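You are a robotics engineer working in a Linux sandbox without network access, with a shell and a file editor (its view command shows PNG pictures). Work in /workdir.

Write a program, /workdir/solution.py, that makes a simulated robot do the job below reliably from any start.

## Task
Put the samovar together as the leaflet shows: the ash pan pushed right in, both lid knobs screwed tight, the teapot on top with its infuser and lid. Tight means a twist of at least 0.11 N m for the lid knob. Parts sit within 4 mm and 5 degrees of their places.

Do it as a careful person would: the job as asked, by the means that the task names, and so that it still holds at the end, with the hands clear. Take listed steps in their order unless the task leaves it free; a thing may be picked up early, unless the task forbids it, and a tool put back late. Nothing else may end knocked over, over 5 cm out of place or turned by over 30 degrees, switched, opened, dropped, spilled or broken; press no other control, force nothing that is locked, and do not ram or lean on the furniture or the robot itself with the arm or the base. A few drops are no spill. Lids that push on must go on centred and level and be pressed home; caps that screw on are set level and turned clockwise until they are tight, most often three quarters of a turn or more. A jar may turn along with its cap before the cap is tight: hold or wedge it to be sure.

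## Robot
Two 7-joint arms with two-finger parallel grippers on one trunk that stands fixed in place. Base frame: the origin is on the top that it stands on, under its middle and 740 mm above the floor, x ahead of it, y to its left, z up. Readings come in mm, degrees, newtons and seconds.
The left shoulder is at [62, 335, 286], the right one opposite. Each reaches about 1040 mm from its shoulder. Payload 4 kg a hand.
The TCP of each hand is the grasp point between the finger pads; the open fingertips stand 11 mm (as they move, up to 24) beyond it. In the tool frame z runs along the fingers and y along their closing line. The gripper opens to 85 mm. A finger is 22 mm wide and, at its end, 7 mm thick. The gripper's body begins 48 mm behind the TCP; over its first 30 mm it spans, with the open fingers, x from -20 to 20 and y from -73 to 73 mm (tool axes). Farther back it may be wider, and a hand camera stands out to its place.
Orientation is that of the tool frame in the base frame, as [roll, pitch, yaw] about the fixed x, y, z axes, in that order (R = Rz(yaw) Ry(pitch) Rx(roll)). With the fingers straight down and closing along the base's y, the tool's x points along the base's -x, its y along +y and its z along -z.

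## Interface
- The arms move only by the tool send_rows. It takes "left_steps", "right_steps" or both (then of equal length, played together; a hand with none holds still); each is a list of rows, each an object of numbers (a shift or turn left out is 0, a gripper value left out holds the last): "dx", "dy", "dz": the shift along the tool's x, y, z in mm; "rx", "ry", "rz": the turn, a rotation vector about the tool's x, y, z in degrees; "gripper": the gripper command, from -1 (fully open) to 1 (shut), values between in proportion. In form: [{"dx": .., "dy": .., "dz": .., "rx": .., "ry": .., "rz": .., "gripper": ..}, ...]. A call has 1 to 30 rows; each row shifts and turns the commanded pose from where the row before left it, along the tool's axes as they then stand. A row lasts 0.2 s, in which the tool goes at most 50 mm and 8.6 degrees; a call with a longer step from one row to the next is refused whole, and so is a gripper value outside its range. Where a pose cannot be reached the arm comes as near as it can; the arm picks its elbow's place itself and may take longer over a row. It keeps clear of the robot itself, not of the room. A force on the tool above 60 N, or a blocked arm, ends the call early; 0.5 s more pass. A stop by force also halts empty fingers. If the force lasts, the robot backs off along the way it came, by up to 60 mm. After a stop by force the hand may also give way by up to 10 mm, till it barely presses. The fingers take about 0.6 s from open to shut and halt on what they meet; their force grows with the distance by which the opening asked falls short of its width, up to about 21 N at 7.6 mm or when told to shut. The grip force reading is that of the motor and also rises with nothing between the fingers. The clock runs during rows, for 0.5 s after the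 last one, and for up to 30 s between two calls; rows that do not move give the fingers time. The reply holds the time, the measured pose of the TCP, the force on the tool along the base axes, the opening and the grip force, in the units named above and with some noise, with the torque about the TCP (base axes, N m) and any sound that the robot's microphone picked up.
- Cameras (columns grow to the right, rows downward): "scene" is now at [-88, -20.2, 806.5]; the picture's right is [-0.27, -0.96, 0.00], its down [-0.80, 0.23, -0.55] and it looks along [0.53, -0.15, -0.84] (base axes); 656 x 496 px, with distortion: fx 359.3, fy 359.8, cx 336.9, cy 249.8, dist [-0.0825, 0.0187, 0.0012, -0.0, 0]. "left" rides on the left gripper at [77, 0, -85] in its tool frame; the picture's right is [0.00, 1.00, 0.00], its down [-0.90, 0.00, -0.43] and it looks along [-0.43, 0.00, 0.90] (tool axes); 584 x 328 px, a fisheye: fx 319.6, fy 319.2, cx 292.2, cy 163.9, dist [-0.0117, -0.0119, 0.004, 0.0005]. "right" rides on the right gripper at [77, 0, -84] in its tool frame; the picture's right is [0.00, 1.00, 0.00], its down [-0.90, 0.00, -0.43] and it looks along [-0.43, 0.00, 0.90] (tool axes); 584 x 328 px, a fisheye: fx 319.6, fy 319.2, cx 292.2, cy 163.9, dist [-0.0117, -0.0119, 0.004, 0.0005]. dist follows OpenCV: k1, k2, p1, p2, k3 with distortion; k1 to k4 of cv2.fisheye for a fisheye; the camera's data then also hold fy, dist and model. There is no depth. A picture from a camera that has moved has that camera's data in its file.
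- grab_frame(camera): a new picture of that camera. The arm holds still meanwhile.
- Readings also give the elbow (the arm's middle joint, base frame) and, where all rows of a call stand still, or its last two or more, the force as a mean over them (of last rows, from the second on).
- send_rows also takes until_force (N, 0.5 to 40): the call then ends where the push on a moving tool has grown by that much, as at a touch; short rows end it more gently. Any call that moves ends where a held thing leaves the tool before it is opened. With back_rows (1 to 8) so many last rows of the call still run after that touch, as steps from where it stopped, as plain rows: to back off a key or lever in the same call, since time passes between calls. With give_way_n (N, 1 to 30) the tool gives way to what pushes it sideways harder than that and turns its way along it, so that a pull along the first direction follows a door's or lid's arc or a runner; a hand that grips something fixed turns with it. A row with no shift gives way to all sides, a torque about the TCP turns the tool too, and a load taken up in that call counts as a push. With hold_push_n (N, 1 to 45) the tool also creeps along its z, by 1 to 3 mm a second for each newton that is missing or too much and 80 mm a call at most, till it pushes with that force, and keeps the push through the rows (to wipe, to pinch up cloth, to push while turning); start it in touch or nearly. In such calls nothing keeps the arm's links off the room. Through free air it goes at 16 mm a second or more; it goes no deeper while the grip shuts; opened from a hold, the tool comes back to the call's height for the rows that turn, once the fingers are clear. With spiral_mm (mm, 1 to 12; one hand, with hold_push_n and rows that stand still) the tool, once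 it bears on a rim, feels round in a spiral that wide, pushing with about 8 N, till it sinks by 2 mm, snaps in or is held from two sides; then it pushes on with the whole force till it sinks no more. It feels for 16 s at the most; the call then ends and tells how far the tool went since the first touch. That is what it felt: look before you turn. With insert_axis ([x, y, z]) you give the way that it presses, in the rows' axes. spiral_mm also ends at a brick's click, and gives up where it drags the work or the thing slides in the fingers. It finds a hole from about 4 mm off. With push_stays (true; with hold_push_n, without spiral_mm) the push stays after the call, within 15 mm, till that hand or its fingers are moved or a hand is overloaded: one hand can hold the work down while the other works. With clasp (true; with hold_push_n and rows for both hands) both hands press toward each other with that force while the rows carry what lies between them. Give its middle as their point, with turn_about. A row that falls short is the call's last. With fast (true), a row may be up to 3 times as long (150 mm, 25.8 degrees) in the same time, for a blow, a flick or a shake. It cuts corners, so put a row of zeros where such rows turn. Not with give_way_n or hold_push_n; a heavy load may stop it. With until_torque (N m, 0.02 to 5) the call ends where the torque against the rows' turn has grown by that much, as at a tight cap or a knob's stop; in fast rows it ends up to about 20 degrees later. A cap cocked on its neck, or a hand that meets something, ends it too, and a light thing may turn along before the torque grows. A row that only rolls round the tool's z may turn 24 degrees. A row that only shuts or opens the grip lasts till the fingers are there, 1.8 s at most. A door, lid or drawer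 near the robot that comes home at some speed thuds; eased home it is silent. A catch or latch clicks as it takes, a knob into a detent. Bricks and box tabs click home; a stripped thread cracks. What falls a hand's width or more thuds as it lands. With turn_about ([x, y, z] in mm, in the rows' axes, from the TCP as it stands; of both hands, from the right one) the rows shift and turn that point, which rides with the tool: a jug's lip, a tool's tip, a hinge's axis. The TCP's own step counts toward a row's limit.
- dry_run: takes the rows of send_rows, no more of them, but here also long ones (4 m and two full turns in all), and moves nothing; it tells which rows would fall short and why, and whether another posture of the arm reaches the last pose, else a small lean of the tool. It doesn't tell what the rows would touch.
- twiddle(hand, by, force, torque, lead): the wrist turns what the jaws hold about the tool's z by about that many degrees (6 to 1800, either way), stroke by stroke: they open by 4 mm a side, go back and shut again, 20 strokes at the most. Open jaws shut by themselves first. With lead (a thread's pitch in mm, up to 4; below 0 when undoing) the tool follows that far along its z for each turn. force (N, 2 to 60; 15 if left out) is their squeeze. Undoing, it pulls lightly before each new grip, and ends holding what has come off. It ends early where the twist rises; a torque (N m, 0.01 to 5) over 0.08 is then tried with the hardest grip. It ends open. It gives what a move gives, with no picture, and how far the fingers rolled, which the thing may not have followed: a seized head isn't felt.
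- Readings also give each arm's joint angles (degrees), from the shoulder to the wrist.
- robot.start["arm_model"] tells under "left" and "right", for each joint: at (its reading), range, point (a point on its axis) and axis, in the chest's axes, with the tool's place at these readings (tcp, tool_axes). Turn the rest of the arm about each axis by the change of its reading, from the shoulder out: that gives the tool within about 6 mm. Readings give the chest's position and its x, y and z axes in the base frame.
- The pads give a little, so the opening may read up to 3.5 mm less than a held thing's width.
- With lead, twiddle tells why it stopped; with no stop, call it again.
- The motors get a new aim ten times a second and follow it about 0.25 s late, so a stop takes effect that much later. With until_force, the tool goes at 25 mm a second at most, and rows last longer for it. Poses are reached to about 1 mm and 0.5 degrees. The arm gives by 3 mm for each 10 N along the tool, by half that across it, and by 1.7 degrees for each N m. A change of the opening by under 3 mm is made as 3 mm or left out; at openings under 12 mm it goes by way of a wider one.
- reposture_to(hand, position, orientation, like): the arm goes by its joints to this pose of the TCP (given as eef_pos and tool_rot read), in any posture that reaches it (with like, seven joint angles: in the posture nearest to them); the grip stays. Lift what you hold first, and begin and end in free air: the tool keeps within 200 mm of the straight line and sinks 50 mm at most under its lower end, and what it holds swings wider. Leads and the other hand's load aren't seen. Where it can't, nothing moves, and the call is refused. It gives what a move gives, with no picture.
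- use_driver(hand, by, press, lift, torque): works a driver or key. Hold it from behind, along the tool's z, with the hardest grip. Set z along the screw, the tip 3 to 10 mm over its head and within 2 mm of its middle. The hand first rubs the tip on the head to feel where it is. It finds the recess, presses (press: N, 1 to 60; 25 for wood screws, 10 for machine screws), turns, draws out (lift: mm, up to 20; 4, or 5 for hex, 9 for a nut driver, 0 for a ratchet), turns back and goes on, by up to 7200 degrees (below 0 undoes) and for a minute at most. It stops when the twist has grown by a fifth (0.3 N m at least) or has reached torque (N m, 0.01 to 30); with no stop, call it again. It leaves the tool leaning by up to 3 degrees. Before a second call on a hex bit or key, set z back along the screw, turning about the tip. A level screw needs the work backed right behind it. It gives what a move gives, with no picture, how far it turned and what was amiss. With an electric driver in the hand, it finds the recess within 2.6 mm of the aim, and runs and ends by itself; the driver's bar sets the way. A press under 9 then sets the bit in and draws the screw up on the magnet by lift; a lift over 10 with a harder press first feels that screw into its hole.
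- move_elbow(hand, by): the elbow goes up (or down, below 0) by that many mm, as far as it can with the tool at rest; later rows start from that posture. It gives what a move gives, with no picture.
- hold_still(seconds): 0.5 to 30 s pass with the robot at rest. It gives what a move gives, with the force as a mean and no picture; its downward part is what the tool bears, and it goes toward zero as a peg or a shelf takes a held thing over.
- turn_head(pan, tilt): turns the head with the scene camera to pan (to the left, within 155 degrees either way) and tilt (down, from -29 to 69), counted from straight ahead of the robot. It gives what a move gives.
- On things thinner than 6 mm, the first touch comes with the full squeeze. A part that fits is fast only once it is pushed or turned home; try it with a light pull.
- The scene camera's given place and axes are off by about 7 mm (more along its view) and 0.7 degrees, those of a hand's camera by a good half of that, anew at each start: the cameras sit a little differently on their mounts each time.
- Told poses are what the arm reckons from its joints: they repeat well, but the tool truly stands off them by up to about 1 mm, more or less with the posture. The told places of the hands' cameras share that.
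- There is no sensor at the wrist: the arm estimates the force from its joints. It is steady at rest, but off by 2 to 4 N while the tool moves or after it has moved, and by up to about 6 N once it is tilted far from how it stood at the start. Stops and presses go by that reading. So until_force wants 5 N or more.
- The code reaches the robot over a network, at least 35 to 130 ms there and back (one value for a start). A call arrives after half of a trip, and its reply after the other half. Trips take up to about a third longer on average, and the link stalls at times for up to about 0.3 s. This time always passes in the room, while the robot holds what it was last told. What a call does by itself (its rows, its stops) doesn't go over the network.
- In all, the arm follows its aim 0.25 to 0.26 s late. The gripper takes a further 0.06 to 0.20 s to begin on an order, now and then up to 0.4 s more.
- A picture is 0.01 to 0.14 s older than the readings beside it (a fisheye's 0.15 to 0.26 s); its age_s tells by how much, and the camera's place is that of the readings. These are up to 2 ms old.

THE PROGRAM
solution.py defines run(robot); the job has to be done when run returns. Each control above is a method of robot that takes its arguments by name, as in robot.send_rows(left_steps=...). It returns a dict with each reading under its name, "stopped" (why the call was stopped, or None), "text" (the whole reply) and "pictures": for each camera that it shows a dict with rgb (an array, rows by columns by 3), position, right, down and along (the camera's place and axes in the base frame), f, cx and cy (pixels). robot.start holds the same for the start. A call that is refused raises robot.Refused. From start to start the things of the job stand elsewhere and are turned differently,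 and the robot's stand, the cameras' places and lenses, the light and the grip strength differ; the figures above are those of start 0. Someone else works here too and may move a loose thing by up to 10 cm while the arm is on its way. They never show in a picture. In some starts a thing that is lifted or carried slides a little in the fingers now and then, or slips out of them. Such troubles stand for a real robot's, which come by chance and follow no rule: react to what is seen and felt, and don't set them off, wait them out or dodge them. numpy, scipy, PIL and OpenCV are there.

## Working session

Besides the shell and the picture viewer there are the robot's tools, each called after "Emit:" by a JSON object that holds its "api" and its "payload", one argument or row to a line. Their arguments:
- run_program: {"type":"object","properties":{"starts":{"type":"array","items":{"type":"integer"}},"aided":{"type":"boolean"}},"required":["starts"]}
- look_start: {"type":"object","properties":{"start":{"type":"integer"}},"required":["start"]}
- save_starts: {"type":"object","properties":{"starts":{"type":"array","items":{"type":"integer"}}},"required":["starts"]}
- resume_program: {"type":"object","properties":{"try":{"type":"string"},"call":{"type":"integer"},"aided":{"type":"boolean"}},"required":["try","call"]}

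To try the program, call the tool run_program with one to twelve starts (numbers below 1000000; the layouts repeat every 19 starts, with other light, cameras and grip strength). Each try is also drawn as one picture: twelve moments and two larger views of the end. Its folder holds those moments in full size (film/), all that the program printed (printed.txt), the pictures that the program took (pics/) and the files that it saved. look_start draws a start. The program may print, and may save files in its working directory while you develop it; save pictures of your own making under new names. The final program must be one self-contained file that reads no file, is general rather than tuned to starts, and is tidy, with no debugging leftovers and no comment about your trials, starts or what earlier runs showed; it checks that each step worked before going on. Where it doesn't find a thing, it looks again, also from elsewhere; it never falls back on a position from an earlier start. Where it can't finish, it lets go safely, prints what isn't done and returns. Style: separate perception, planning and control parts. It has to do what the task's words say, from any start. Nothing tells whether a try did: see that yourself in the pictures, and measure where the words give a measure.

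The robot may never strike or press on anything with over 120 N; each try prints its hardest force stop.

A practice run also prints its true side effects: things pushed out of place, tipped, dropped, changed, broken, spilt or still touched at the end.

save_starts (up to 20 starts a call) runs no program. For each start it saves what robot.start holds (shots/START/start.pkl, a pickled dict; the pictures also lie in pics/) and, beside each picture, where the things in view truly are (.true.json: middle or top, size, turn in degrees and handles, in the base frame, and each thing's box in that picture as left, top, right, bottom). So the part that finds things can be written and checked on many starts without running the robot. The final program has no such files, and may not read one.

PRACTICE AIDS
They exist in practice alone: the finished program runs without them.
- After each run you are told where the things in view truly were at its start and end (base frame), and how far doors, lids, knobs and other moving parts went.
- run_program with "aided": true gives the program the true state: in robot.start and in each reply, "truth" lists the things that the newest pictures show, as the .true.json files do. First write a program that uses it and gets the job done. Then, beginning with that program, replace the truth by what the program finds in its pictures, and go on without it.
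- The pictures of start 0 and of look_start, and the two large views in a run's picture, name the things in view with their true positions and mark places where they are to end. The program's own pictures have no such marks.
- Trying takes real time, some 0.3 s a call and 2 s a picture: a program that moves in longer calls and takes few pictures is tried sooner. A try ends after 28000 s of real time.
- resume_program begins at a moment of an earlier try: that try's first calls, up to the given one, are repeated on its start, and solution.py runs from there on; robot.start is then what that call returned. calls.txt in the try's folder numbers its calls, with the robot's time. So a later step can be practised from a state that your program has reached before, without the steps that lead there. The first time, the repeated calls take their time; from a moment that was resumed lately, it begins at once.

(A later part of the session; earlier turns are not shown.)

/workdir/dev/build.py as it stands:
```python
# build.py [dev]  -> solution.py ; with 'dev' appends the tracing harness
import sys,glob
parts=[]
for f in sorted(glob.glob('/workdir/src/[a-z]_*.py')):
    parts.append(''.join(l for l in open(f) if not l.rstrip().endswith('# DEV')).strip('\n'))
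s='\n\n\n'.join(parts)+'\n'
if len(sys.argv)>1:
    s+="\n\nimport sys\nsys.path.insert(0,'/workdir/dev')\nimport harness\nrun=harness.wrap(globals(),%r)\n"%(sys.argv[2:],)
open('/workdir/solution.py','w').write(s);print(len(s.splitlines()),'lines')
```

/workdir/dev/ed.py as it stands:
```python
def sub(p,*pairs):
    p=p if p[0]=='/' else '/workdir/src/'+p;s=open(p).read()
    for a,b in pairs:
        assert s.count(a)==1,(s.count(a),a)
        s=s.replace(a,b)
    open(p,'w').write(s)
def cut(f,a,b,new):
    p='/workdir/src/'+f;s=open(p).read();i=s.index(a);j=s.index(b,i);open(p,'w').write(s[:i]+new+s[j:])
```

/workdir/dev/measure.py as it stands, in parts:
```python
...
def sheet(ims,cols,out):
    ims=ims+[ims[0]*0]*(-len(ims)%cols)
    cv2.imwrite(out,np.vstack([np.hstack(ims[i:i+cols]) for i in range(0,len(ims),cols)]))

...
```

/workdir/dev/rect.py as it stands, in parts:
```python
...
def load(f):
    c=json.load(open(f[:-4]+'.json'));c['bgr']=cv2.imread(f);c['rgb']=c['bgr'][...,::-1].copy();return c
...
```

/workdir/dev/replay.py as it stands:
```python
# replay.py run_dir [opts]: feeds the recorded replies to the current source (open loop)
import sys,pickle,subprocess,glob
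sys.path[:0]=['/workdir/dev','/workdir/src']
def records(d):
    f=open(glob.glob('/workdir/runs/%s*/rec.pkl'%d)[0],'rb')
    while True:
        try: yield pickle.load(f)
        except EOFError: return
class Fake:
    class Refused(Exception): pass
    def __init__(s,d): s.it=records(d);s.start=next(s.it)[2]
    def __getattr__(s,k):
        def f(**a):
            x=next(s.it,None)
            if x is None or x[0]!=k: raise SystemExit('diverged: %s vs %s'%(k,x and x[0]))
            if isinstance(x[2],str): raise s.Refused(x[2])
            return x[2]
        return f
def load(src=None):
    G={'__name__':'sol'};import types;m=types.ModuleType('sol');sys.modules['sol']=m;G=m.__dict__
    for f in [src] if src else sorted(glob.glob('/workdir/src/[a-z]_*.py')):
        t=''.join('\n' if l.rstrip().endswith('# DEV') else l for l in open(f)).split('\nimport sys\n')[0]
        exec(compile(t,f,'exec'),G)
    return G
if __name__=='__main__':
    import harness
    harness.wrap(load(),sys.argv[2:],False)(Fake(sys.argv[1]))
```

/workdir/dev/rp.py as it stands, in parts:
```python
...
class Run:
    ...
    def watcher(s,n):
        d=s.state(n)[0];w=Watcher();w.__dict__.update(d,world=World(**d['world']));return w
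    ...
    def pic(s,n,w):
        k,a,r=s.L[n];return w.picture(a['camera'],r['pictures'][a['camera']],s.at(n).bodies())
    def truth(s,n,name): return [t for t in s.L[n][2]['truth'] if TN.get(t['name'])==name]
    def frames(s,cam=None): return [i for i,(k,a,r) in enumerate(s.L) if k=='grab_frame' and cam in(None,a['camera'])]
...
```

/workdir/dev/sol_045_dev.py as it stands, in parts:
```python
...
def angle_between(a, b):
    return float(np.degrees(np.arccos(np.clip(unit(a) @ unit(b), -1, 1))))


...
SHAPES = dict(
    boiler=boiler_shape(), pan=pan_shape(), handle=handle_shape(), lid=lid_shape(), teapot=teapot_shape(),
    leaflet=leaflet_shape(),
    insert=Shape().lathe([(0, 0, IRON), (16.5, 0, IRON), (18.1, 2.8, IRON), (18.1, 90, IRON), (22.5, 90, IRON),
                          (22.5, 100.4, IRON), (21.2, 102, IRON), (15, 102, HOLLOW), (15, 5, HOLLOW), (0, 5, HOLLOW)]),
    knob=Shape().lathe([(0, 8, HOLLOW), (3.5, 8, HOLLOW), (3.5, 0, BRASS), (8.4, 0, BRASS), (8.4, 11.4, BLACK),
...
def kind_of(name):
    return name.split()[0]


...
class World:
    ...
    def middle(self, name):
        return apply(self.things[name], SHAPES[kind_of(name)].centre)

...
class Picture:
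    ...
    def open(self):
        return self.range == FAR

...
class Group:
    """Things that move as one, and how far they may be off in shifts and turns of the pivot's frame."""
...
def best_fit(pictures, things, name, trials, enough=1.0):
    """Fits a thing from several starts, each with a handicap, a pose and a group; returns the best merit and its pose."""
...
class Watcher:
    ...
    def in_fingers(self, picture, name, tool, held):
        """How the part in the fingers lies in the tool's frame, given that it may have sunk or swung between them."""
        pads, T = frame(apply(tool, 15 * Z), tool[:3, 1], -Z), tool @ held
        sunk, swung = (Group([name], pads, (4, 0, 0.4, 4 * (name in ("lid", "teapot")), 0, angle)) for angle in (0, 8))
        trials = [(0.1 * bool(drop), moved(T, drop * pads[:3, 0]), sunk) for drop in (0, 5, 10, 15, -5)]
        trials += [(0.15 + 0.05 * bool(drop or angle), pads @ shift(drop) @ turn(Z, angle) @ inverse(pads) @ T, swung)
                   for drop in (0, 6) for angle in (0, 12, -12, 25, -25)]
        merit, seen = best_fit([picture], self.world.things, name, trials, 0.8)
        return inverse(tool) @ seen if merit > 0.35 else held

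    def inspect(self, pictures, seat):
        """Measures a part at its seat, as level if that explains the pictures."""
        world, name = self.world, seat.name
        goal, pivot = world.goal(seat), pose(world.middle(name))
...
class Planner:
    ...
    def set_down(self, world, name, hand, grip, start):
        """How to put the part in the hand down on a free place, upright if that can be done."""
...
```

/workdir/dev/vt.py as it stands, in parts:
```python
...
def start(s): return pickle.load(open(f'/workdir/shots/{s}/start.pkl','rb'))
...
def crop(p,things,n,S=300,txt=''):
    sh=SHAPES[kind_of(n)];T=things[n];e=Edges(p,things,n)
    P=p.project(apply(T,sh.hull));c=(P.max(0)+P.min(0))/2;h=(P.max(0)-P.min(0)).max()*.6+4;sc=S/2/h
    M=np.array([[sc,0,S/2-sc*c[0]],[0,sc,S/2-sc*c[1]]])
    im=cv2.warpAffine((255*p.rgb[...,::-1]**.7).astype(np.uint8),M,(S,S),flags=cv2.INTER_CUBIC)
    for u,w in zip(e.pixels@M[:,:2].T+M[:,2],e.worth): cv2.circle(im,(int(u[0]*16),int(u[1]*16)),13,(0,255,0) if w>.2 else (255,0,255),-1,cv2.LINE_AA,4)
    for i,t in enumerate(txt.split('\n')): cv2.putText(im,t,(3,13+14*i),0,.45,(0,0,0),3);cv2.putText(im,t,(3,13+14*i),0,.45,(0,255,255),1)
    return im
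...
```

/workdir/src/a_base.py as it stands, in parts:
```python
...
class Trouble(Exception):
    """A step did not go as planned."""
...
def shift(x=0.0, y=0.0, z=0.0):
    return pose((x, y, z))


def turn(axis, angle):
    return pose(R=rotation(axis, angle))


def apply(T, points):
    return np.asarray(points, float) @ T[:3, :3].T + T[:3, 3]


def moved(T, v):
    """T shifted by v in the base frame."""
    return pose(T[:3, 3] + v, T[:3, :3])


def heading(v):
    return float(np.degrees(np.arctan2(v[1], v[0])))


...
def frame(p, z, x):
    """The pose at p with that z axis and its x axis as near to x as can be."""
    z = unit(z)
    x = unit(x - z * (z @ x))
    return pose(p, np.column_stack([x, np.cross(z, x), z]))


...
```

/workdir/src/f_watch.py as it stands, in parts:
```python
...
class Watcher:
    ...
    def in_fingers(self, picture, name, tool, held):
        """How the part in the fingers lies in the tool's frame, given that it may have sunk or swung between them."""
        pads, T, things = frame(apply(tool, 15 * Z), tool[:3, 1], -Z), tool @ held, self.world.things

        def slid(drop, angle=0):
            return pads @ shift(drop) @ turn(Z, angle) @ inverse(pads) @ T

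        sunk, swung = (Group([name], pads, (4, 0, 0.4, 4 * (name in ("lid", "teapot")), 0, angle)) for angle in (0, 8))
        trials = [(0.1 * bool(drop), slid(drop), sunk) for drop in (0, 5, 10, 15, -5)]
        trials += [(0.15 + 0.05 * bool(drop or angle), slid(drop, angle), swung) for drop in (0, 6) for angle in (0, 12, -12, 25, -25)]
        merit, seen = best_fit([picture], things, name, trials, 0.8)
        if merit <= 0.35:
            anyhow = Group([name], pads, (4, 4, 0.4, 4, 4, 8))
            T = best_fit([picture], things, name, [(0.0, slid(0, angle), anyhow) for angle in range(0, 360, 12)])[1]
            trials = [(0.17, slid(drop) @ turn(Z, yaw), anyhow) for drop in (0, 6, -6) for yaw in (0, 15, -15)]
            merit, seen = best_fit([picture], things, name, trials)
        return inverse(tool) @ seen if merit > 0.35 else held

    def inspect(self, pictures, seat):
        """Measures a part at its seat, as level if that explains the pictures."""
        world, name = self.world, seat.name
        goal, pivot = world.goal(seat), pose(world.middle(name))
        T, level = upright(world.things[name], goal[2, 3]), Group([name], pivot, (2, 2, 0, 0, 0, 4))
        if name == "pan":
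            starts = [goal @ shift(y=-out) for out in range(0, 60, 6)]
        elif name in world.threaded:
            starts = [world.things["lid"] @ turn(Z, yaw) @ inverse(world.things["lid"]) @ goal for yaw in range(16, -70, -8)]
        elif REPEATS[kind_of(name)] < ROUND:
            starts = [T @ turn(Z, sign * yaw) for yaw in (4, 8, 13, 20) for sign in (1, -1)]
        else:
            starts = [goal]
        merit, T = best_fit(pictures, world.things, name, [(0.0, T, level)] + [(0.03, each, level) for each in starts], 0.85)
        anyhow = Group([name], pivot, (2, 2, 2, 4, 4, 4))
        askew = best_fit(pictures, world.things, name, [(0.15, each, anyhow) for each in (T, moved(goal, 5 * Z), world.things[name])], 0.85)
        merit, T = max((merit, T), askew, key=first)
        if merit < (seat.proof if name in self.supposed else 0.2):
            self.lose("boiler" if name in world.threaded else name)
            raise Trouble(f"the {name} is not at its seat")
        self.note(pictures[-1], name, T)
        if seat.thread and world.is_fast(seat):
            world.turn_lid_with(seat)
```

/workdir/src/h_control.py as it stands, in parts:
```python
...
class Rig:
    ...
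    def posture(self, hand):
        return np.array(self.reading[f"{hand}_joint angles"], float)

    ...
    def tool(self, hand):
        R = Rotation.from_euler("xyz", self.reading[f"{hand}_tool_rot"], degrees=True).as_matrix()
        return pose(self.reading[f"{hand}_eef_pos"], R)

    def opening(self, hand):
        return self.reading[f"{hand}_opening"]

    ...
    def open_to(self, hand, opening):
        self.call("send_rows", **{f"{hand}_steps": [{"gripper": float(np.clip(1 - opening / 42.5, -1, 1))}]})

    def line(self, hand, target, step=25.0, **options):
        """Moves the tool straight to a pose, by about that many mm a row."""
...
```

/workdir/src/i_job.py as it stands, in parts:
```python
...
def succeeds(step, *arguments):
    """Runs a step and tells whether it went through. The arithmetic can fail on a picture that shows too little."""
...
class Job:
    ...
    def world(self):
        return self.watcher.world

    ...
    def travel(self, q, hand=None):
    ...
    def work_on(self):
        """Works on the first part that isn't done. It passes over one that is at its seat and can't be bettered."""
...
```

```bash
cd /workdir && cat > /tmp/e.py <<'E'
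from ed import *
cut('f_watch.py','        pads, T, things = frame(apply(tool, 15','    def inspect(','''        pads, T = frame(apply(tool, 15 * Z), tool[:3, 1], -Z), tool @ held
        sunk, swung = (Group([name], pads, (4, 0, 0.4, 4 * (name in ("lid", "teapot")), 0, angle)) for angle in (0, 8))
        to_hang = -heading(apply(inverse(pads) @ T, SHAPES[kind_of(name)].centre))
        angles = np.copysign(1, to_hang) * np.r_[0, 12, -12, 25, -25, np.arange(37, abs(to_hang) + 15, 12)]
        trials = [(0.1 * bool(drop), moved(T, drop * pads[:3, 0]), sunk) for drop in (0, 5, 10, 15, -5)]
        trials += [(0.15 + 0.05 * bool(drop or angle), pads @ shift(drop) @ turn(Z, angle) @ inverse(pads) @ T, swung)
                   for drop in (0, 6) for angle in angles]
        merit, seen = best_fit([picture], self.world.things, name, trials, 0.8)
        return inverse(tool) @ seen if merit > 0.35 else held

''')
E
dev/py /tmp/e.py; cat src/a_base.py | sed -n 1,110p; cat src/h_control.py
cat > dev/topple.py <<'E'
# practice only: tips some parts over on a free place once; skips the parts that don't matter for that
_fit=Job.fit_in;DROPPED=set();RND=[]
def _fi(j,stance,seat):
    if not RND: RND.append(np.random.default_rng(int(abs(j.rig.robot.start['pictures']['scene']['f'])*1000)))
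    r=RND[0];rig,h=j.rig,j.hand
    if seat.name in TOPPLE and seat.name not in DROPPED:
        DROPPED.add(seat.name)
        st=j.planner.set_down(j.world,seat.name,h,j.load.grip,rig.posture(h))
        j.travel(st.q)
        rig.line(h,rig.aims[h]@turn(X,r.choice([-1,1])*r.uniform(42,55)))
        rig.open_to(h,rig.opening(h)+25);rig.line(h,moved(rig.aims[h],60*Z));rig.open_to(h,0)
        raise Trouble('FORCED %s'%seat.name)
    _fit(j,stance,seat)
Job.fit_in=_fi
TOPPLE=('insert','teapot')
def _as(j):
    j.done={'pan','handle','knob 1','knob 2','infuser','potlid'}
    if any(succeeds(j.survey) for _ in range(3)): j.work_on()
Job.assemble=_as
PATIENCE=8
E
python3 dev/build.py dev /workdir/dev/topple.py
```

```text
"""Assembles the samovar as its leaflet shows.

Lengths are in mm, angles in degrees and poses are 4 x 4 matrices in the base frame.
The file has five parts: geometry, models, perception, planning and control; the job comes last.
"""
import copy
import itertools
import re
from collections import Counter, defaultdict
from dataclasses import astuple, dataclass, field, replace

import cv2
import numpy as np
from numpy.linalg import inv as inverse
from scipy import ndimage
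from scipy.sparse.csgraph import dijkstra
from scipy.spatial.distance import cdist
from scipy.spatial.transform import Rotation

# ======================================================================================
# Geometry
# ======================================================================================

X, Y, Z = np.eye(3)
HANDS = ("left", "right")


class Trouble(Exception):
    """A step did not go as planned."""


def first(items):
    return items[0]


def unit(v):
    v = np.asarray(v, float)
    return v / (np.linalg.norm(v, axis=-1, keepdims=True) + 1e-12)


def wrap(angle, period=360.0):
    return (angle + period / 2) % period - period / 2


def rotation(axis, angle):
    return Rotation.from_rotvec(unit(axis) * angle, degrees=True).as_matrix()


def rotvec(R):
    return Rotation.from_matrix(R).as_rotvec(degrees=True)


def pose(p=(0, 0, 0), R=None):
    T = np.eye(4)
    T[:3, 3] = p
    if R is not None:
        T[:3, :3] = R
    return T


def shift(x=0.0, y=0.0, z=0.0):
    return pose((x, y, z))


def turn(axis, angle):
    return pose(R=rotation(axis, angle))


def apply(T, points):
    return np.asarray(points, float) @ T[:3, :3].T + T[:3, 3]


def moved(T, v):
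    """T shifted by v in the base frame."""
    return pose(T[:3, 3] + v, T[:3, :3])


def heading(v):
    return float(np.degrees(np.arctan2(v[1], v[0])))


def angle_between(a, b):
    return float(np.degrees(np.arccos(np.clip(unit(a) @ unit(b), -1, 1))))


def gap(A, B):
    """Distance and angle between two poses."""
    return np.linalg.norm(A[:3, 3] - B[:3, 3]), np.linalg.norm(rotvec(A[:3, :3].T @ B[:3, :3]))


def between(A, B, s):
    R = A[:3, :3] @ Rotation.from_rotvec(s * rotvec(A[:3, :3].T @ B[:3, :3]), degrees=True).as_matrix()
    return pose(A[:3, 3] + s * (B[:3, 3] - A[:3, 3]), R)


def frame(p, z, x):
    """The pose at p with that z axis and its x axis as near to x as can be."""
    z = unit(z)
    x = unit(x - z * (z @ x))
    return pose(p, np.column_stack([x, np.cross(z, x), z]))


def swing(a, b):
    """The least rotation that takes direction a to direction b."""
    return rotation(np.cross(a, b), angle_between(a, b))


def upright(T, z):
    """T set straight and brought to that height."""
    return pose([*T[:2, 3], z], swing(T[:3, 2], Z) @ T[:3, :3])
from g_plan import *  # DEV
from f_watch import *  # DEV

# ======================================================================================
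# Control
# ======================================================================================


class Rig:
    """The robot's controls, with poses as matrices."""

    def __init__(self, robot):
        self.robot, self.reading = robot, robot.start
        chest = pose(self.reading["chest position"], np.array(self.reading["chest axes"]).T)
        self.arms = {hand: Arm(self.reading["arm_model"][hand], chest) for hand in HANDS}
        self.aims = {hand: self.tool(hand) for hand in HANDS}  # the commanded poses, from which rows go on

    def call(self, control, **arguments):
        """Runs a control and returns why it stopped early, if it did."""
        try:
            self.reading = getattr(self.robot, control)(**arguments)
        except self.robot.Refused as refusal:
            raise Trouble(f"{control} was refused: {refusal}") from refusal
        return self.reading["stopped"]

    def move(self, hand, aim, control, arguments):
        stopped = self.call(control, **arguments)
        distance, angle = gap(aim, self.tool(hand))
        if not stopped and ("out of reach" in self.reading["text"] or control == "reposture_to" and (distance > 6 or angle > 4)):
            stopped = "the arm fell short"
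            self.arms[hand].shun(self.posture(hand))
        self.aims[hand] = self.tool(hand) if stopped else aim
        return stopped

    def posture(self, hand):
        return np.array(self.reading[f"{hand}_joint angles"], float)

    def postures(self):
        return {hand: self.posture(hand) for hand in HANDS}

    def tool(self, hand):
        R = Rotation.from_euler("xyz", self.reading[f"{hand}_tool_rot"], degrees=True).as_matrix()
        return pose(self.reading[f"{hand}_eef_pos"], R)

    def opening(self, hand):
        return self.reading[f"{hand}_opening"]

    def force(self, hand):
        return np.array(self.reading[f"{hand}_contact_force"], float)

    def bodies(self):
        return {hand: (arm.balls(self.posture(hand), self.opening(hand)), self.tool(hand), self.opening(hand))
                for hand, arm in self.arms.items()}

    def open_to(self, hand, opening):
        self.call("send_rows", **{f"{hand}_steps": [{"gripper": float(np.clip(1 - opening / 42.5, -1, 1))}]})

    def line(self, hand, target, step=25.0, **options):
        """Moves the tool straight to a pose, by about that many mm a row."""
        start = self.aims[hand]
        distance, angle = gap(start, target)
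        count = int(np.clip(np.ceil(max(distance / step, angle / 5)), 1, 30))
        poses = [between(start, target, i / count) for i in range(count + 1)]
        moves = [inverse(a) @ b for a, b in zip(poses, poses[1:])]
        rows = [dict(zip(("dx", "dy", "dz", "rx", "ry", "rz"), map(float, [*m[:3, 3], *rotvec(m[:3, :3])]))) for m in moves]
        return self.move(hand, target, "send_rows", {f"{hand}_steps": rows, **options})

    def feel(self, hand, target, step=5.0, force=8.0, near=0.0):
        """Moves towards a pose till the tool bears on something. Unless that is near the pose, it tries once more."""
        last = None
        for _ in range(4):
            stopped, here = self.line(hand, target, step, until_force=force), self.tool(hand)
            if not stopped or gap(here, target)[0] < near or (last is not None and gap(last, here)[0] < 1.5):
                break
            last = here
        return stopped

    def roll_to(self, hand, angle):
        """Turns the last joint alone to that angle."""
        return self.swing_to(hand, np.append(self.posture(hand)[:6], angle))

    def swing_to(self, hand, q):
        """Goes to a posture by the joints."""
        T = self.arms[hand].tool_pose(q)
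        angles = Rotation.from_matrix(T[:3, :3]).as_euler("xyz", degrees=True)
        return self.move(hand, T, "reposture_to", dict(hand=hand, position=T[:3, 3].tolist(), orientation=angles.tolist(), like=q.tolist()))

    def twiddle(self, hand, **options):
        stopped = self.call("twiddle", hand=hand, **options)
        self.aims[hand] = self.tool(hand)
        return stopped

    def frame(self, camera):
        return self.robot.grab_frame(camera=camera)["pictures"][camera]
2925 lines
```

Emit:
{"api": "run_program", "payload": {
  "starts": [247,248,249,250,251,252,253,254],
  "aided": true
}}

```text
start 247: the program ran to its end; ended at 434 s after 228 calls; force stops 0; side effects: none; picture: runs/046_start247/film.png
truly, at the start (base frame, mm): samovar boiler middle [464.0, -203.0, 90.0], turned 177.0 degrees; ash pan middle [643.0, -314.0, 14.0], turned 13.0 degrees; tap handle middle [155.0, -325.0, 24.0], turned 70.0 degrees; charcoal insert middle [413.0, -45.0, 51.0], turned -145.0 degrees; boiler lid middle [154.0, -89.0, 16.0], turned 8.0 degrees; teapot ring middle [532.0, -55.0, 16.0], turned -26.0 degrees; enamel teapot middle [749.0, -129.0, 36.0], turned -53.0 degrees; tea infuser middle [775.0, -271.0, 26.0], turned -114.0 degrees; teapot lid middle [982.0, -129.0, 16.0], turned -6.0 degrees; lid knob middle [215.0, -377.0, 11.0], turned 14.0 degrees; lid knob middle [438.0, -422.0, 11.0], turned -11.0 degrees; samovar leaflet middle [792.0, 179.0, 133.0], turned 13.0 degrees; small parts block middle [351.0, -371.0, 15.0], turned -12.0 degrees
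truly, at the end (base frame, mm): samovar boiler middle [465.0, -203.0, 90.0], turned 177.0 degrees; ash pan middle [643.0, -314.0, 14.0], turned 13.0 degrees; tap handle middle [155.0, -325.0, 24.0], turned 70.0 degrees; charcoal insert middle [422.0, -201.0, 141.0], turned 145.0 degrees; boiler lid middle [421.0, -200.0, 170.0], turned -3.0 degrees; teapot ring middle [421.0, -201.0, 200.0], turned -44.0 degrees; enamel teapot middle [221.0, -10.0, 39.0], turned 133.0 degrees; tea infuser middle [775.0, -271.0, 26.0], turned -114.0 degrees; teapot lid middle [982.0, -129.0, 16.0], turned -6.0 degrees; lid knob middle [215.0, -377.0, 11.0], turned 14.0 degrees; lid knob middle [438.0, -422.0, 11.0], turned -11.0 degrees
64 FORCED insert
189 FORCED teapot
196 there is no way to bring the teapot to its seat
201 there is no way to bring the teapot to its seat
206 there is no way to bring the teapot to its seat
211 there is no way to bring the teapot to its seat
216 there is no way to bring the teapot to its seat
221 there is no way to bring the teapot to its seat
226 there is no way to bring the teapot to its seat
228 Not done: teapot
228 END real 926 s

start 248: the program ran to its end; ended at 393 s after 207 calls; force stops 0; side effects: none; picture: runs/046_start248/film.png
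truly, at the start (base frame, mm): samovar boiler middle [505.0, -115.0, 90.0], turned -90.0 degrees; ash pan middle [588.0, -300.0, 14.0], turned 2.0 degrees; tap handle middle [357.0, -365.0, 24.0], turned -137.0 degrees; charcoal insert middle [89.0, -217.0, 51.0], turned 123.0 degrees; boiler lid middle [222.0, -46.0, 16.0], turned -29.0 degrees; teapot ring middle [644.0, 61.0, 16.0], turned 14.0 degrees; enamel teapot middle [840.0, -120.0, 36.0], turned -168.0 degrees; tea infuser middle [644.0, -115.0, 26.0], turned 94.0 degrees; teapot lid middle [784.0, -283.0, 16.0], turned 149.0 degrees; lid knob middle [182.0, -349.0, 11.0], turned -71.0 degrees; lid knob middle [257.0, -255.0, 11.0], turned -99.0 degrees; samovar leaflet middle [751.0, 266.0, 133.0], turned 4.0 degrees; small parts block middle [269.0, -205.0, 15.0], turned 21.0 degrees
truly, at the end (base frame, mm): samovar boiler middle [505.0, -115.0, 90.0], turned -90.0 degrees; ash pan middle [588.0, -300.0, 14.0], turned 2.0 degrees; tap handle middle [357.0, -365.0, 24.0], turned -137.0 degrees; charcoal insert middle [505.0, -157.0, 141.0], turned 32.0 degrees; boiler lid middle [505.0, -157.0, 170.0], turned -90.0 degrees; teapot ring middle [504.0, -158.0, 200.0], turned -1.0 degrees; enamel teapot middle [339.0, -109.0, 36.0], turned -10.0 degrees; tea infuser middle [644.0, -115.0, 26.0], turned 94.0 degrees; teapot lid middle [784.0, -283.0, 16.0], turned 149.0 degrees; lid knob middle [182.0, -349.0, 11.0], turned -71.0 degrees; lid knob middle [257.0, -255.0, 11.0], turned -99.0 degrees
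44 FORCED insert
70 the insert is not where it was
168 FORCED teapot
174 there is no way to bring the teapot to its seat
179 there is no way to bring the teapot to its seat
184 there is no way to bring the teapot to its seat
189 there is no way to bring the teapot to its seat
194 there is no way to bring the teapot to its seat
199 there is no way to bring the teapot to its seat
204 there is no way to bring the teapot to its seat
207 Not done: teapot
207 END real 847 s

start 249: the program ran to its end; ended at 419 s after 211 calls; force stops 0; side effects: none; picture: runs/046_start249/film.png
truly, at the start (base frame, mm): samovar boiler middle [259.0, 102.0, 90.0], turned 33.0 degrees; ash pan middle [594.0, 43.0, 14.0], turned 97.0 degrees; tap handle middle [274.0, -309.0, 24.0], turned 130.0 degrees; charcoal insert middle [465.0, -7.0, 51.0], turned -38.0 degrees; boiler lid middle [108.0, -103.0, 16.0], turned 140.0 degrees; teapot ring middle [508.0, 295.0, 16.0], turned -137.0 degrees; enamel teapot middle [628.0, 424.0, 36.0], turned -148.0 degrees; tea infuser middle [664.0, 152.0, 26.0], turned -110.0 degrees; teapot lid middle [860.0, 164.0, 16.0], turned 142.0 degrees; lid knob middle [379.0, -256.0, 11.0], turned 162.0 degrees; lid knob middle [430.0, -156.0, 11.0], turned -173.0 degrees; samovar leaflet middle [379.0, 507.0, 133.0], turned 50.0 degrees; small parts block middle [321.0, -212.0, 15.0], turned 39.0 degrees
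truly, at the end (base frame, mm): samovar boiler middle [259.0, 102.0, 90.0], turned 33.0 degrees; ash pan middle [594.0, 43.0, 14.0], turned 97.0 degrees; tap handle middle [274.0, -309.0, 24.0], turned 130.0 degrees; charcoal insert middle [295.0, 125.0, 141.0], turned 159.0 degrees; boiler lid middle [295.0, 125.0, 170.0], turned -147.0 degrees; teapot ring middle [295.0, 125.0, 200.0], turned -179.0 degrees; enamel teapot middle [421.0, 136.0, 38.0], turned 119.0 degrees; tea infuser middle [664.0, 152.0, 26.0], turned -110.0 degrees; teapot lid middle [860.0, 164.0, 16.0], turned 142.0 degrees; lid knob middle [379.0, -256.0, 11.0], turned 162.0 degrees; lid knob middle [430.0, -156.0, 11.0], turned -173.0 degrees; samovar leaflet middle [379.0, 507.0, 133.0], turned 50.0 degrees
45 FORCED insert
167 FORCED teapot
174 there is no way to bring the teapot to its seat
180 there is no way to bring the teapot to its seat
186 there is no way to bring the teapot to its seat
192 there is no way to bring the teapot to its seat
198 there is no way to bring the teapot to its seat
204 there is no way to bring the teapot to its seat
210 there is no way to bring the teapot to its seat
211 Not done: teapot
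211 END real 887 s

start 250: the program ran to its end; ended at 428 s after 153 calls; force stops 0; side effects: none; picture: runs/046_start250/film.png
truly, at the start (base frame, mm): samovar boiler middle [326.0, 169.0, 90.0], turned -50.0 degrees; ash pan middle [579.0, 186.0, 14.0], turned 94.0 degrees; tap handle middle [448.0, -163.0, 24.0], turned 45.0 degrees; charcoal insert middle [580.0, 2.0, 51.0], turned -67.0 degrees; boiler lid middle [174.0, -60.0, 16.0], turned -10.0 degrees; teapot ring middle [397.0, 334.0, 16.0], turned -63.0 degrees; enamel teapot middle [592.0, 421.0, 36.0], turned 142.0 degrees; tea infuser middle [654.0, 255.0, 26.0], turned 46.0 degrees; teapot lid middle [520.0, 315.0, 16.0], turned 166.0 degrees; lid knob middle [358.0, -99.0, 11.0], turned 56.0 degrees; lid knob middle [484.0, 8.0, 11.0], turned 77.0 degrees; small parts block middle [409.0, -146.0, 15.0], turned 48.0 degrees; samovar leaflet middle [293.0, 567.0, 133.0], turned 61.0 degrees
truly, at the end (base frame, mm): samovar boiler middle [326.0, 169.0, 90.0], turned -50.0 degrees; ash pan middle [579.0, 186.0, 14.0], turned 94.0 degrees; tap handle middle [448.0, -163.0, 24.0], turned 45.0 degrees; charcoal insert middle [88.0, -270.0, 20.0], turned 87.0 degrees; boiler lid middle [174.0, -60.0, 16.0], turned -10.0 degrees; teapot ring middle [397.0, 334.0, 16.0], turned -63.0 degrees; enamel teapot middle [592.0, 421.0, 36.0], turned 142.0 degrees; tea infuser middle [654.0, 255.0, 26.0], turned 46.0 degrees; teapot lid middle [520.0, 315.0, 16.0], turned 166.0 degrees; lid knob middle [358.0, -99.0, 11.0], turned 56.0 degrees; lid knob middle [484.0, 8.0, 11.0], turned 77.0 degrees; samovar leaflet middle [293.0, 567.0, 133.0], turned 61.0 degrees
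56 FORCED insert
66 the arm fell short
76 the arm fell short
86 the arm fell short
98 the arm fell short
117 the fingers bear on something on their way to the in
129 the fingers bear on something on their way to the in
145 the fingers bear on something on their way to the in
153 Not done: insert, lid, ring, teapot
153 END real 958 s

start 251: the program ran to its end; ended at 418 s after 214 calls; force stops 0; side effects: none; picture: runs/046_start251/film.png
truly, at the start (base frame, mm): samovar boiler middle [325.0, 202.0, 90.0], turned 46.0 degrees; ash pan middle [580.0, 89.0, 14.0], turned -125.0 degrees; tap handle middle [220.0, -15.0, 24.0], turned -149.0 degrees; charcoal insert middle [514.0, -49.0, 51.0], turned -23.0 degrees; boiler lid middle [138.0, -122.0, 16.0], turned 56.0 degrees; teapot ring middle [714.0, 192.0, 16.0], turned 125.0 degrees; enamel teapot middle [638.0, 438.0, 36.0], turned 88.0 degrees; tea infuser middle [504.0, 315.0, 26.0], turned 94.0 degrees; teapot lid middle [812.0, 306.0, 16.0], turned 21.0 degrees; lid knob middle [352.0, 1.0, 27.0], turned -95.0 degrees; lid knob middle [443.0, -16.0, 11.0], turned 41.0 degrees; samovar leaflet middle [398.0, 598.0, 133.0], turned 51.0 degrees; small parts block middle [349.0, -13.0, 15.0], turned 45.0 degrees
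truly, at the end (base frame, mm): samovar boiler middle [325.0, 202.0, 90.0], turned 46.0 degrees; ash pan middle [580.0, 89.0, 14.0], turned -125.0 degrees; tap handle middle [235.0, 48.0, 8.0], turned 49.0 degrees; charcoal insert middle [356.0, 233.0, 141.0], turned 106.0 degrees; boiler lid middle [355.0, 231.0, 170.0], turned 45.0 degrees; teapot ring middle [356.0, 232.0, 200.0], turned 111.0 degrees; enamel teapot middle [170.0, 34.0, 36.0], turned 100.0 degrees; tea infuser middle [510.0, 325.0, 26.0], turned 93.0 degrees; teapot lid middle [812.0, 306.0, 16.0], turned 21.0 degrees; lid knob middle [352.0, 1.0, 27.0], turned -95.0 degrees; lid knob middle [443.0, -16.0, 11.0], turned 41.0 degrees; samovar leaflet middle [398.0, 598.0, 133.0], turned 51.0 degrees
44 FORCED insert
175 FORCED teapot
182 there is no way to bring the teapot to its seat
187 there is no way to bring the teapot to its seat
192 there is no way to bring the teapot to its seat
197 there is no way to bring the teapot to its seat
202 there is no way to bring the teapot to its seat
207 there is no way to bring the teapot to its seat
212 there is no way to bring the teapot to its seat
214 Not done: teapot
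214 END real 854 s

start 252: the program ran to its end; ended at 370 s after 211 calls; force stops 0; side effects: none; picture: runs/046_start252/film.png
truly, at the start (base frame, mm): samovar boiler middle [369.0, 15.0, 90.0], turned -73.0 degrees; ash pan middle [427.0, -182.0, 14.0], turned -46.0 degrees; tap handle middle [444.0, -320.0, 24.0], turned 16.0 degrees; charcoal insert middle [233.0, -137.0, 51.0], turned -169.0 degrees; boiler lid middle [49.0, -173.0, 16.0], turned 10.0 degrees; teapot ring middle [596.0, -266.0, 16.0], turned 149.0 degrees; enamel teapot middle [837.0, -145.0, 36.0], turned -44.0 degrees; tea infuser middle [699.0, -93.0, 26.0], turned 2.0 degrees; teapot lid middle [700.0, -279.0, 16.0], turned -56.0 degrees; lid knob middle [224.0, -368.0, 11.0], turned 173.0 degrees; lid knob middle [282.0, -374.0, 11.0], turned -150.0 degrees; samovar leaflet middle [601.0, 294.0, 133.0], turned 1.0 degrees; small parts block middle [213.0, -309.0, 15.0], turned 4.0 degrees
truly, at the end (base frame, mm): samovar boiler middle [369.0, 15.0, 90.0], turned -73.0 degrees; ash pan middle [427.0, -182.0, 14.0], turned -46.0 degrees; tap handle middle [444.0, -320.0, 24.0], turned 16.0 degrees; boiler lid middle [381.0, -26.0, 170.0], turned 107.0 degrees; teapot ring middle [381.0, -26.0, 200.0], turned -180.0 degrees; enamel teapot middle [381.0, -26.0, 246.0], turned -72.0 degrees; tea infuser middle [699.0, -93.0, 26.0], turned 2.0 degrees; teapot lid middle [700.0, -279.0, 16.0], turned -56.0 degrees; lid knob middle [224.0, -368.0, 11.0], turned 173.0 degrees; lid knob middle [282.0, -374.0, 11.0], turned -150.0 degrees; samovar leaflet middle [601.0, 294.0, 133.0], turned 1.0 degrees
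42 FORCED insert
50 the insert lies otherwise than planned
183 FORCED teapot
211 The samovar is assembled.
211 END real 776 s

start 253: the program ran to its end; ended at 295 s after 170 calls; force stops 0; side effects: none; picture: runs/046_start253/film.png
truly, at the start (base frame, mm): samovar boiler middle [160.0, 114.0, 90.0], turned 13.0 degrees; ash pan middle [469.0, 111.0, 14.0], turned -179.0 degrees; tap handle middle [420.0, -143.0, 24.0], turned -103.0 degrees; charcoal insert middle [348.0, -12.0, 51.0], turned 141.0 degrees; boiler lid middle [23.0, -180.0, 16.0], turned 42.0 degrees; teapot ring middle [602.0, 69.0, 16.0], turned 63.0 degrees; enamel teapot middle [449.0, 283.0, 36.0], turned 40.0 degrees; tea infuser middle [534.0, 198.0, 26.0], turned 62.0 degrees; teapot lid middle [708.0, 309.0, 16.0], turned -33.0 degrees; lid knob middle [219.0, -109.0, 27.0], turned 98.0 degrees; lid knob middle [380.0, -234.0, 11.0], turned 29.0 degrees; small parts block middle [256.0, -114.0, 15.0], turned 14.0 degrees; samovar leaflet middle [374.0, 519.0, 133.0], turned 40.0 degrees
truly, at the end (base frame, mm): samovar boiler middle [160.0, 114.0, 90.0], turned 13.0 degrees; ash pan middle [469.0, 111.0, 14.0], turned -179.0 degrees; tap handle middle [420.0, -143.0, 24.0], turned -103.0 degrees; boiler lid middle [201.0, 125.0, 170.0], turned 13.0 degrees; teapot ring middle [201.0, 124.0, 200.0], turned 32.0 degrees; enamel teapot middle [201.0, 124.0, 246.0], turned 13.0 degrees; tea infuser middle [534.0, 198.0, 26.0], turned 62.0 degrees; teapot lid middle [708.0, 309.0, 16.0], turned -33.0 degrees; lid knob middle [219.0, -109.0, 27.0], turned 98.0 degrees; lid knob middle [380.0, -234.0, 11.0], turned 29.0 degrees; samovar leaflet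 middle [374.0, 519.0, 133.0], turned 40.0 degrees
44 FORCED insert
144 FORCED teapot
170 The samovar is assembled.
170 END real 661 s

start 254: the program ran to its end; ended at 406 s after 223 calls; force stops 0; side effects: none; picture: runs/046_start254/film.png
truly, at the start (base frame, mm): samovar boiler middle [396.0, 111.0, 90.0], turned -136.0 degrees; ash pan middle [628.0, 140.0, 14.0], turned 49.0 degrees; tap handle middle [268.0, -232.0, 24.0], turned -136.0 degrees; charcoal insert middle [306.0, 201.0, 51.0], turned 58.0 degrees; boiler lid middle [153.0, -98.0, 16.0], turned 78.0 degrees; teapot ring middle [212.0, 184.0, 16.0], turned -136.0 degrees; enamel teapot middle [584.0, 487.0, 36.0], turned -2.0 degrees; tea infuser middle [603.0, 281.0, 26.0], turned -14.0 degrees; teapot lid middle [837.0, 385.0, 16.0], turned -161.0 degrees; lid knob middle [448.0, -136.0, 11.0], turned -119.0 degrees; lid knob middle [498.0, -30.0, 11.0], turned -11.0 degrees; small parts block middle [379.0, -135.0, 15.0], turned 48.0 degrees; samovar leaflet middle [372.0, 596.0, 133.0], turned 58.0 degrees
truly, at the end (base frame, mm): samovar boiler middle [396.0, 111.0, 90.0], turned -136.0 degrees; ash pan middle [628.0, 140.0, 14.0], turned 49.0 degrees; tap handle middle [305.0, -279.0, 8.0], turned 158.0 degrees; boiler lid middle [365.0, 82.0, 170.0], turned 44.0 degrees; teapot ring middle [368.0, 81.0, 200.0], turned -152.0 degrees; enamel teapot middle [368.0, 80.0, 246.0], turned -137.0 degrees; tea infuser middle [603.0, 281.0, 26.0], turned -14.0 degrees; teapot lid middle [837.0, 385.0, 16.0], turned -161.0 degrees; lid knob middle [448.0, -136.0, 11.0], turned -119.0 degrees; lid knob middle [498.0, -30.0, 11.0], turned -11.0 degrees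; samovar leaflet middle [372.0, 596.0, 133.0], turned 58.0 degrees
55 FORCED insert
186 FORCED teapot
223 The samovar is assembled.
223 END real 855 s
```

```bash
cd /workdir && cat > /tmp/t.py <<'E'
from rp import *
ims=[]
for s in (247,248,249,251,252,253,254):
    R=Run('046_start%d'%s)
    n0=[int(l.split()[0][1:]) for l in open(R.d+'/trace.txt') if 'FORCED teapot' in l][0]
    fr=[n for n in R.frames() if n>n0 and R.L[n][1]['camera']!='scene']
    n=fr[1];t=R.truth(n,'teapot')
    w=R.watcher(fr[2]);T=w.world.things['teapot']
    print(s,n,t,'est',w.world.middle('teapot').round(),'z',T[:3,2],'up in part',T[2,:3],'tilt',round(angle_between(T[:3,2],Z)))
    p=R.pic(n,w);ims.append(crop(p,w.world.things,'teapot',330,str(s)))
sheet(ims,4)
E
dev/py /tmp/t.py; for s in 247 248 249 250 251 252 253 254; do echo == $s; grep -a "TAKE insert\|fingers insert\|TAKE teapot\|fingers teapot" runs/046_start$s/trace.txt | cut -c1-150 | awk '/TAKE/{c=0} c++<2'; done
```

```text
247 196 [{'name': 'enamel teapot', 'centre': [221.0, -10.0, 39.0], 'size': [146.0, 80.0, 72.0], 'yaw': 133.0, 'tilt': 116, 'foot_top_z': [-34.0, 113.0]}] est [221. -11.  40.] z [-0.75 -0.47 -0.46] up in part [ 0.34 -0.82 -0.46] tilt 118
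248 174 [{'name': 'enamel teapot', 'centre': [339.0, -109.0, 36.0], 'size': [146.0, 80.0, 72.0], 'yaw': -10.0, 'tilt': 180, 'foot_top_z': [0.0, 72.0]}] est [ 339. -108.   36.] z [-0. -0. -1.] up in part [-0.  0. -1.] tilt 180
249 172 [{'name': 'enamel teapot', 'centre': [421.0, 136.0, 38.0], 'size': [146.0, 80.0, 72.0], 'yaw': 119.0, 'tilt': 100, 'foot_top_z': [-7.0, 84.0]}] est [421. 134.  39.] z [-0.86 -0.48 -0.19] up in part [ 0.   -0.98 -0.19] tilt 101
251 180 [{'name': 'enamel teapot', 'centre': [170.0, 34.0, 36.0], 'size': [146.0, 80.0, 72.0], 'yaw': 100.0, 'tilt': 180, 'foot_top_z': [0.0, 72.0]}] est [170.  32.  36.] z [ 0.  0. -1.] up in part [ 0.  0. -1.] tilt 180
252 193 [{'name': 'enamel teapot', 'centre': [118.0, -135.0, 36.0], 'size': [146.0, 80.0, 72.0], 'yaw': -155.0, 'tilt': 0, 'foot_top_z': [0.0, 72.0]}] est [ 144. -113.   36.] z [0. 0. 1.] up in part [0. 0. 1.] tilt 0
253 151 [{'name': 'enamel teapot', 'centre': [423.0, 289.0, 36.0], 'size': [146.0, 80.0, 72.0], 'yaw': 66.0, 'tilt': 0, 'foot_top_z': [0.0, 72.0]}] est [421. 271.  36.] z [0. 0. 1.] up in part [0. 0. 1.] tilt 0
254 200 [{'name': 'enamel teapot', 'centre': [220.0, -163.0, 36.0], 'size': [146.0, 80.0, 72.0], 'yaw': -60.0, 'tilt': 0, 'foot_top_z': [0.0, 72.0]}] est [ 243. -144.   36.] z [0. 0. 1.] up in part [0. 0. 1.] tilt 0
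== 247
[48 t140 c44] TAKE insert right seat lean 0 w 45 cost 14 [39. 26.  0. 95. -0. 59. 66.] [20. 11.  0. 92. -0. 77. 67.]
[65 t161 c47] TAKE insert left table [356.  60.] lean 45 w 45 cost 48 [  2.  47.   0.  99. -39.  68.  -8.] [ 11.  32.   0. 111. -47.  65. 140.]
[80 t188 c50]   in fingers insert [-0.1   0.04 -0.11  0.   -0.    0.  ] 0.92/0.87/0.99 op 43.6 <insert est-true [ 0.2 -0.5 -0.4] yaw - tilt 86.9/87>
[92 t205 c51] TAKE insert left seat lean 15 w 45 cost 26 [ 31.  26.   0.  99. -15.  63. 127.] [52. 37. -0. 55. -7. 75. 27.]
[106 t225 c51]   in fingers insert [ 0.32  0.24 -1.2  -0.   -0.   -0.  ] 0.93/0.88/0.98 op 43.6 <insert est-true [ 0.2 -0.1  0. ] yaw - tilt 0.4/0>
[170 t309 c66] TAKE teapot right seat lean 15 w 51.6 cost 30 [13. 50. -0. 58. -7. 58. 27.] [  30.   16.    0.   86.   12.   86. -125.]
== 248
[26 t74 c31] TAKE insert left seat lean -15 w 45 cost 41 [ 76.  28. -20.  97.  20.  43. 149.] [ 52.  41.  -0.  47.   9.  80. 143.]
[45 t122 c36] TAKE insert left table [261. 200.] lean 45 w 45 cost 51 [ -6.  45.   0. 104. -17.  73. -34.] [ -4.  39. -32. 105.  -1.  82. 151.]
[59 t146 c39]   in fingers insert [-0.38  0.17 -0.43  0.    0.    0.  ] 0.92/0.86/0.99 op 43.7 <insert est-true [1.5 0.3 2.4] yaw - tilt 86.8/83>
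[71 t164 c41] TAKE insert right seat lean 0 w 45 cost 28 [ 71.  40.  -0.  71.   0.  69. -86.] [ 21.  23.   0.  75.  -0.  82. -82.]
[87 t192 c42]   in fingers insert [-0.   -0.08 -0.44 -0.   -0.   -0.  ] 0.95/0.84/0.99 op 44.7 <insert est-true [-0.1  0.6 -0.1] yaw - tilt 0.1/1>
[149 t269 c52] TAKE teapot right seat lean 30 w 51.6 cost 29 [16. 51. -0. 65.  4. 34. -7.] [  1.  20.   0.  88. -31.  74.  97.]
== 249
[29 t81 c29] TAKE insert right seat lean 0 w 45 cost 16 [38. 34.  0. 82. -0. 64. 97.] [62. 28.  0. 67. -0. 85. 90.]
[46 t119 c35] TAKE insert left table [435. -19.] lean 45 w 45 cost 48 [ 11.  57.   0.  73. -39.  77. -22.] [ 17.  53. -12.  65. -27.  90. 130.]
[60 t144 c37]   in fingers insert [ 0.19  0.07  0.21  0.   -0.    0.  ] 0.94/0.83/0.97 op 44.8 <insert est-true [ 0.8  0.6 -0.4] yaw - tilt 86.7/87>
[72 t162 c38] TAKE insert left seat lean 0 w 45 cost 16 [ 44.  33.   0.  84.   0.  63. 136.] [ 41.   1.   0. 103.  -0.  76. 136.]
[86 t179 c39]   in fingers insert [ 0.    0.05 -0.56  0.   -0.    0.  ] 0.95/0.83/0.96 op 44.8 <insert est-true [-0.1 -0.9  0.2] yaw - tilt 0.1/0>
[150 t257 c50] TAKE teapot left seat lean 0 w 51.6 cost 15 [-10.  43.   0.  70.   0.  67.  24.] [ 41.   1.   0. 103.  -0.  76. 151.]
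== 250
[39 t116 c34] TAKE insert left seat lean 0 w 45 cost 19 [32. 47. -0. 56.  0. 77. 58.] [33.  6.  0. 97. -0. 76. 63.]
[57 t144 c42] TAKE insert left table [156. 115.] lean 45 w 45 cost 61 [ 98.  66. -45.  70.  76.  94.  40.] [ 35.  44. -45. 102.  14.  90. 152.]
[68 t168 c66] TAKE insert left table [154.  73.] lean 60 w 45 cost 62 [ 87.  50. -40.  94.  73.  64.  27.] [ 68.  36.   0. 108.  -2.  67.  28.]
[78 t201 c137] TAKE insert left table [ 297. -223.] lean 60 w 45 cost 81 [ 75.  66. -70.  93.  91.  89.  23.] [ 49.  68. -21.  39.  -5.  93. -26.]
[88 t239 c198] TAKE insert left table [ 221. -157.] lean -60 w 45 cost 89 [  87.   50.  -40.   94.   73.   64. -153.] [ 73.  35. -17. 114.  72.  35. -
[100 t287 c279] TAKE insert right table [ 225. -150.] lean -45 w 45 cost 93 [ 143.   39.   -0.  129.    8.   57. -156.] [  85.   40.   16.  115.   15.
[119 t357 c289] TAKE insert right table [ 256. -194.] lean -30 w 45 cost 69 [ 166.   52.   12.  121.    2.   64. -168.] [ 39.  24.   0. 111.   3.  75.
[131 t373 c292] TAKE insert right seat lean -15 w 45 cost 78 [138.  72. -30. 107.  26.  86. 155.] [ 63.  24.   0.  75.  10.  69. 138.]
== 251
[27 t78 c27] TAKE insert left seat lean 0 w 45 cost 21 [ 40.  44.  -0.  63.   0.  73. -85.] [ 19.   1.   1. 104.  -0.  76. -79.]
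[47 t122 c37] TAKE insert left table [139. 121.] lean -60 w 45 cost 78 [-32.  31.   0. 122. -46.  44. 109.] [ 39.  42.   0. 108. -21.  88. -12.]
[61 t153 c40]   in fingers insert [-0.3   0.23  0.59 -0.   -0.    0.  ] 0.92/0.81/0.87 op 43.7 <insert est-true [0.5 0.1 0.2] yaw - tilt 87.6/87>
[73 t170 c42] TAKE insert right seat lean 0 w 45 cost 33 [82. 27.  0. 94.  0. 59. 83.] [ 62.  52.  -0.  22.   0. 106.  89.]
[91 t200 c43]   in fingers insert [ 0.    0.18  0.44  0.   -0.   -0.  ] 0.95/0.81/0.98 op 43.7 <insert est-true [-0.5  0.3  0.2] yaw - tilt 0.2/0>
[157 t292 c52] TAKE teapot left seat lean 0 w 51.6 cost 12 [-11.  45.   0.  67.  -0.  68. 103.] [ 19.   1.   1. 103.  -0.  76. 116.]
== 252
[26 t73 c30] TAKE insert left seat lean 0 w 45 cost 17 [70. 31. -0. 87.  0. 62. 95.] [ 48.  23.   0.  74.  -0.  82. 101.]
[43 t112 c35] TAKE insert right table [214. 125.] lean 60 w 45 cost 66 [73. 56.  0. 64.  6. 90. 40.] [ 33.  64. -34.  64. -19.  93. 126.]
[51 t130 c40] TAKE insert left table [271. 212.] lean 60 w 45 cost 74 [ 73.  51.   0.  75.  12.  83. -12.] [  90.   42.   30.  116.   21.   74. -148.]
[68 t162 c41]   in fingers insert [ 0.32 -0.32  0.62 -0.   -0.   -0.  ] 0.94/0.92/0.93 op 44.8 <insert est-true [-0.1 -0.2  0.6] yaw - tilt 86.9/87>
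[80 t178 c42] TAKE insert right seat lean 0 w 45 cost 25 [ 69.  44.  -0.  62.   0.  74. -84.] [ 43.  19.   0.  81.  -0.  80. -87.]
[99 t213 c43]   in fingers insert [ 0.   -0.29 -0.1   0.   -0.    0.  ] 0.96/0.85/1.00 op 44.8 <insert est-true [ 0.3  1.7 -0.5] yaw - tilt 0.3/0>
[165 t296 c52] TAKE teapot right seat lean 30 w 51.6 cost 30 [ 27.  55.  12.  57.  11.  45. -43.] [  64.   23.    0.   83.   29.   85. -113.]
[184 t328 c57] TAKE teapot left seat lean 0 w 51.6 cost 18 [83. 30. -0. 95.  0. 54. 87.] [48. 23.  0. 74. -0. 83. 41.]
[201 t356 c60]   in fingers teapot [ 0.    0.23  0.03 -0.    0.   -0.24] 0.93/0.67/0.94 op 50.4 <teapot est-true [ 0.4  1.3 -0. ] yaw 0.2 tilt 0.1/0>
== 253
[28 t78 c28] TAKE insert right seat lean 0 w 45 cost 18 [ 48.  23.   0. 100.  -0.  57.  87.] [73. 23.  0. 75. -0. 82. 91.]
[45 t116 c33] TAKE insert left seat lean -30 w 45 cost 78 [ -2.  71. -21.  60. -20.  92. 137.] [ 35.  11.   0. 101. -16.  94. -30.]
[58 t137 c35]   in fingers insert [-1.58  0.05  1.03 -0.    0.    0.  ] 0.96/0.72/0.94 op 43.5 <insert est-true [-1.  -1.8  1.3] yaw - tilt 86.9/87>
[127 t230 c45] TAKE teapot left seat lean 0 w 51.6 cost 11 [  7.  22.   0. 110.  -0.  48.  29.] [ 56.  -8.   1. 111.   0.  77.   6.]
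[145 t256 c48] TAKE teapot left seat lean 0 w 51.6 cost 12 [  6.  19.   0. 114.  -0.  46.   2.] [ 56.  -8.   1. 111.   0.  77.   6.]
[159 t278 c50]   in fingers teapot [ 0.   -0.24 -0.06  0.    0.    0.2 ] 0.91/0.67/0.98 op 50.4 <teapot est-true [-0.8 -0.6 -0.7] yaw -0.3 tilt 0.1/0>
== 254
[38 t95 c31] TAKE insert right seat lean 0 w 45 cost 21 [65. 43. -0. 65.  0. 72. 70.] [53. 28.  0. 67. -0. 85. 65.]
[56 t134 c35] TAKE insert right table [457. 288.] lean 60 w 45 cost 68 [ 69.  62.   0.  50.   0.  99. -30.] [ 32.  64. -11.  53. -55.  68. 109.]
[71 t158 c37]   in fingers insert [-0.12 -0.12 -0.23  0.   -0.    0.  ] 0.93/0.94/0.95 op 43.5 <insert est-true [ 0.5  0.2 -0.1] yaw - tilt 86.9/87>
[83 t175 c38] TAKE insert left seat lean 0 w 45 cost 23 [  4.  19.   0. 107.  -0.  54.  71.] [39. 12.  0. 91. -0. 78. 68.]
[98 t197 c39]   in fingers insert [-0.    0.06 -0.48  0.   -0.    0.  ] 0.96/0.85/0.97 op 44.8 <insert est-true [-0.6 -1.1 -0.1] yaw - tilt 0.3/1>
[165 t283 c49] TAKE teapot left seat lean 0 w 51.6 cost 16 [-17.  39.   0.  78.  -0.  63.  64.] [ 39.  12.   0.  90.  -0.  78. 142.]
[194 t343 c61] TAKE teapot left seat lean 0 w 51.6 cost 21 [72. 36. -0. 84.  0. 60. 33.] [ 39.  12.   0.  90.  -0.  78. 142.]
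[212 t390 c75]   in fingers teapot [ 0.    0.01  0.06 -0.    0.   -0.71] 0.89/0.75/0.94 op 50.0 <teapot est-true [-0.4  0.1 -0.5] yaw 0.5 tilt 0.3/1>
```

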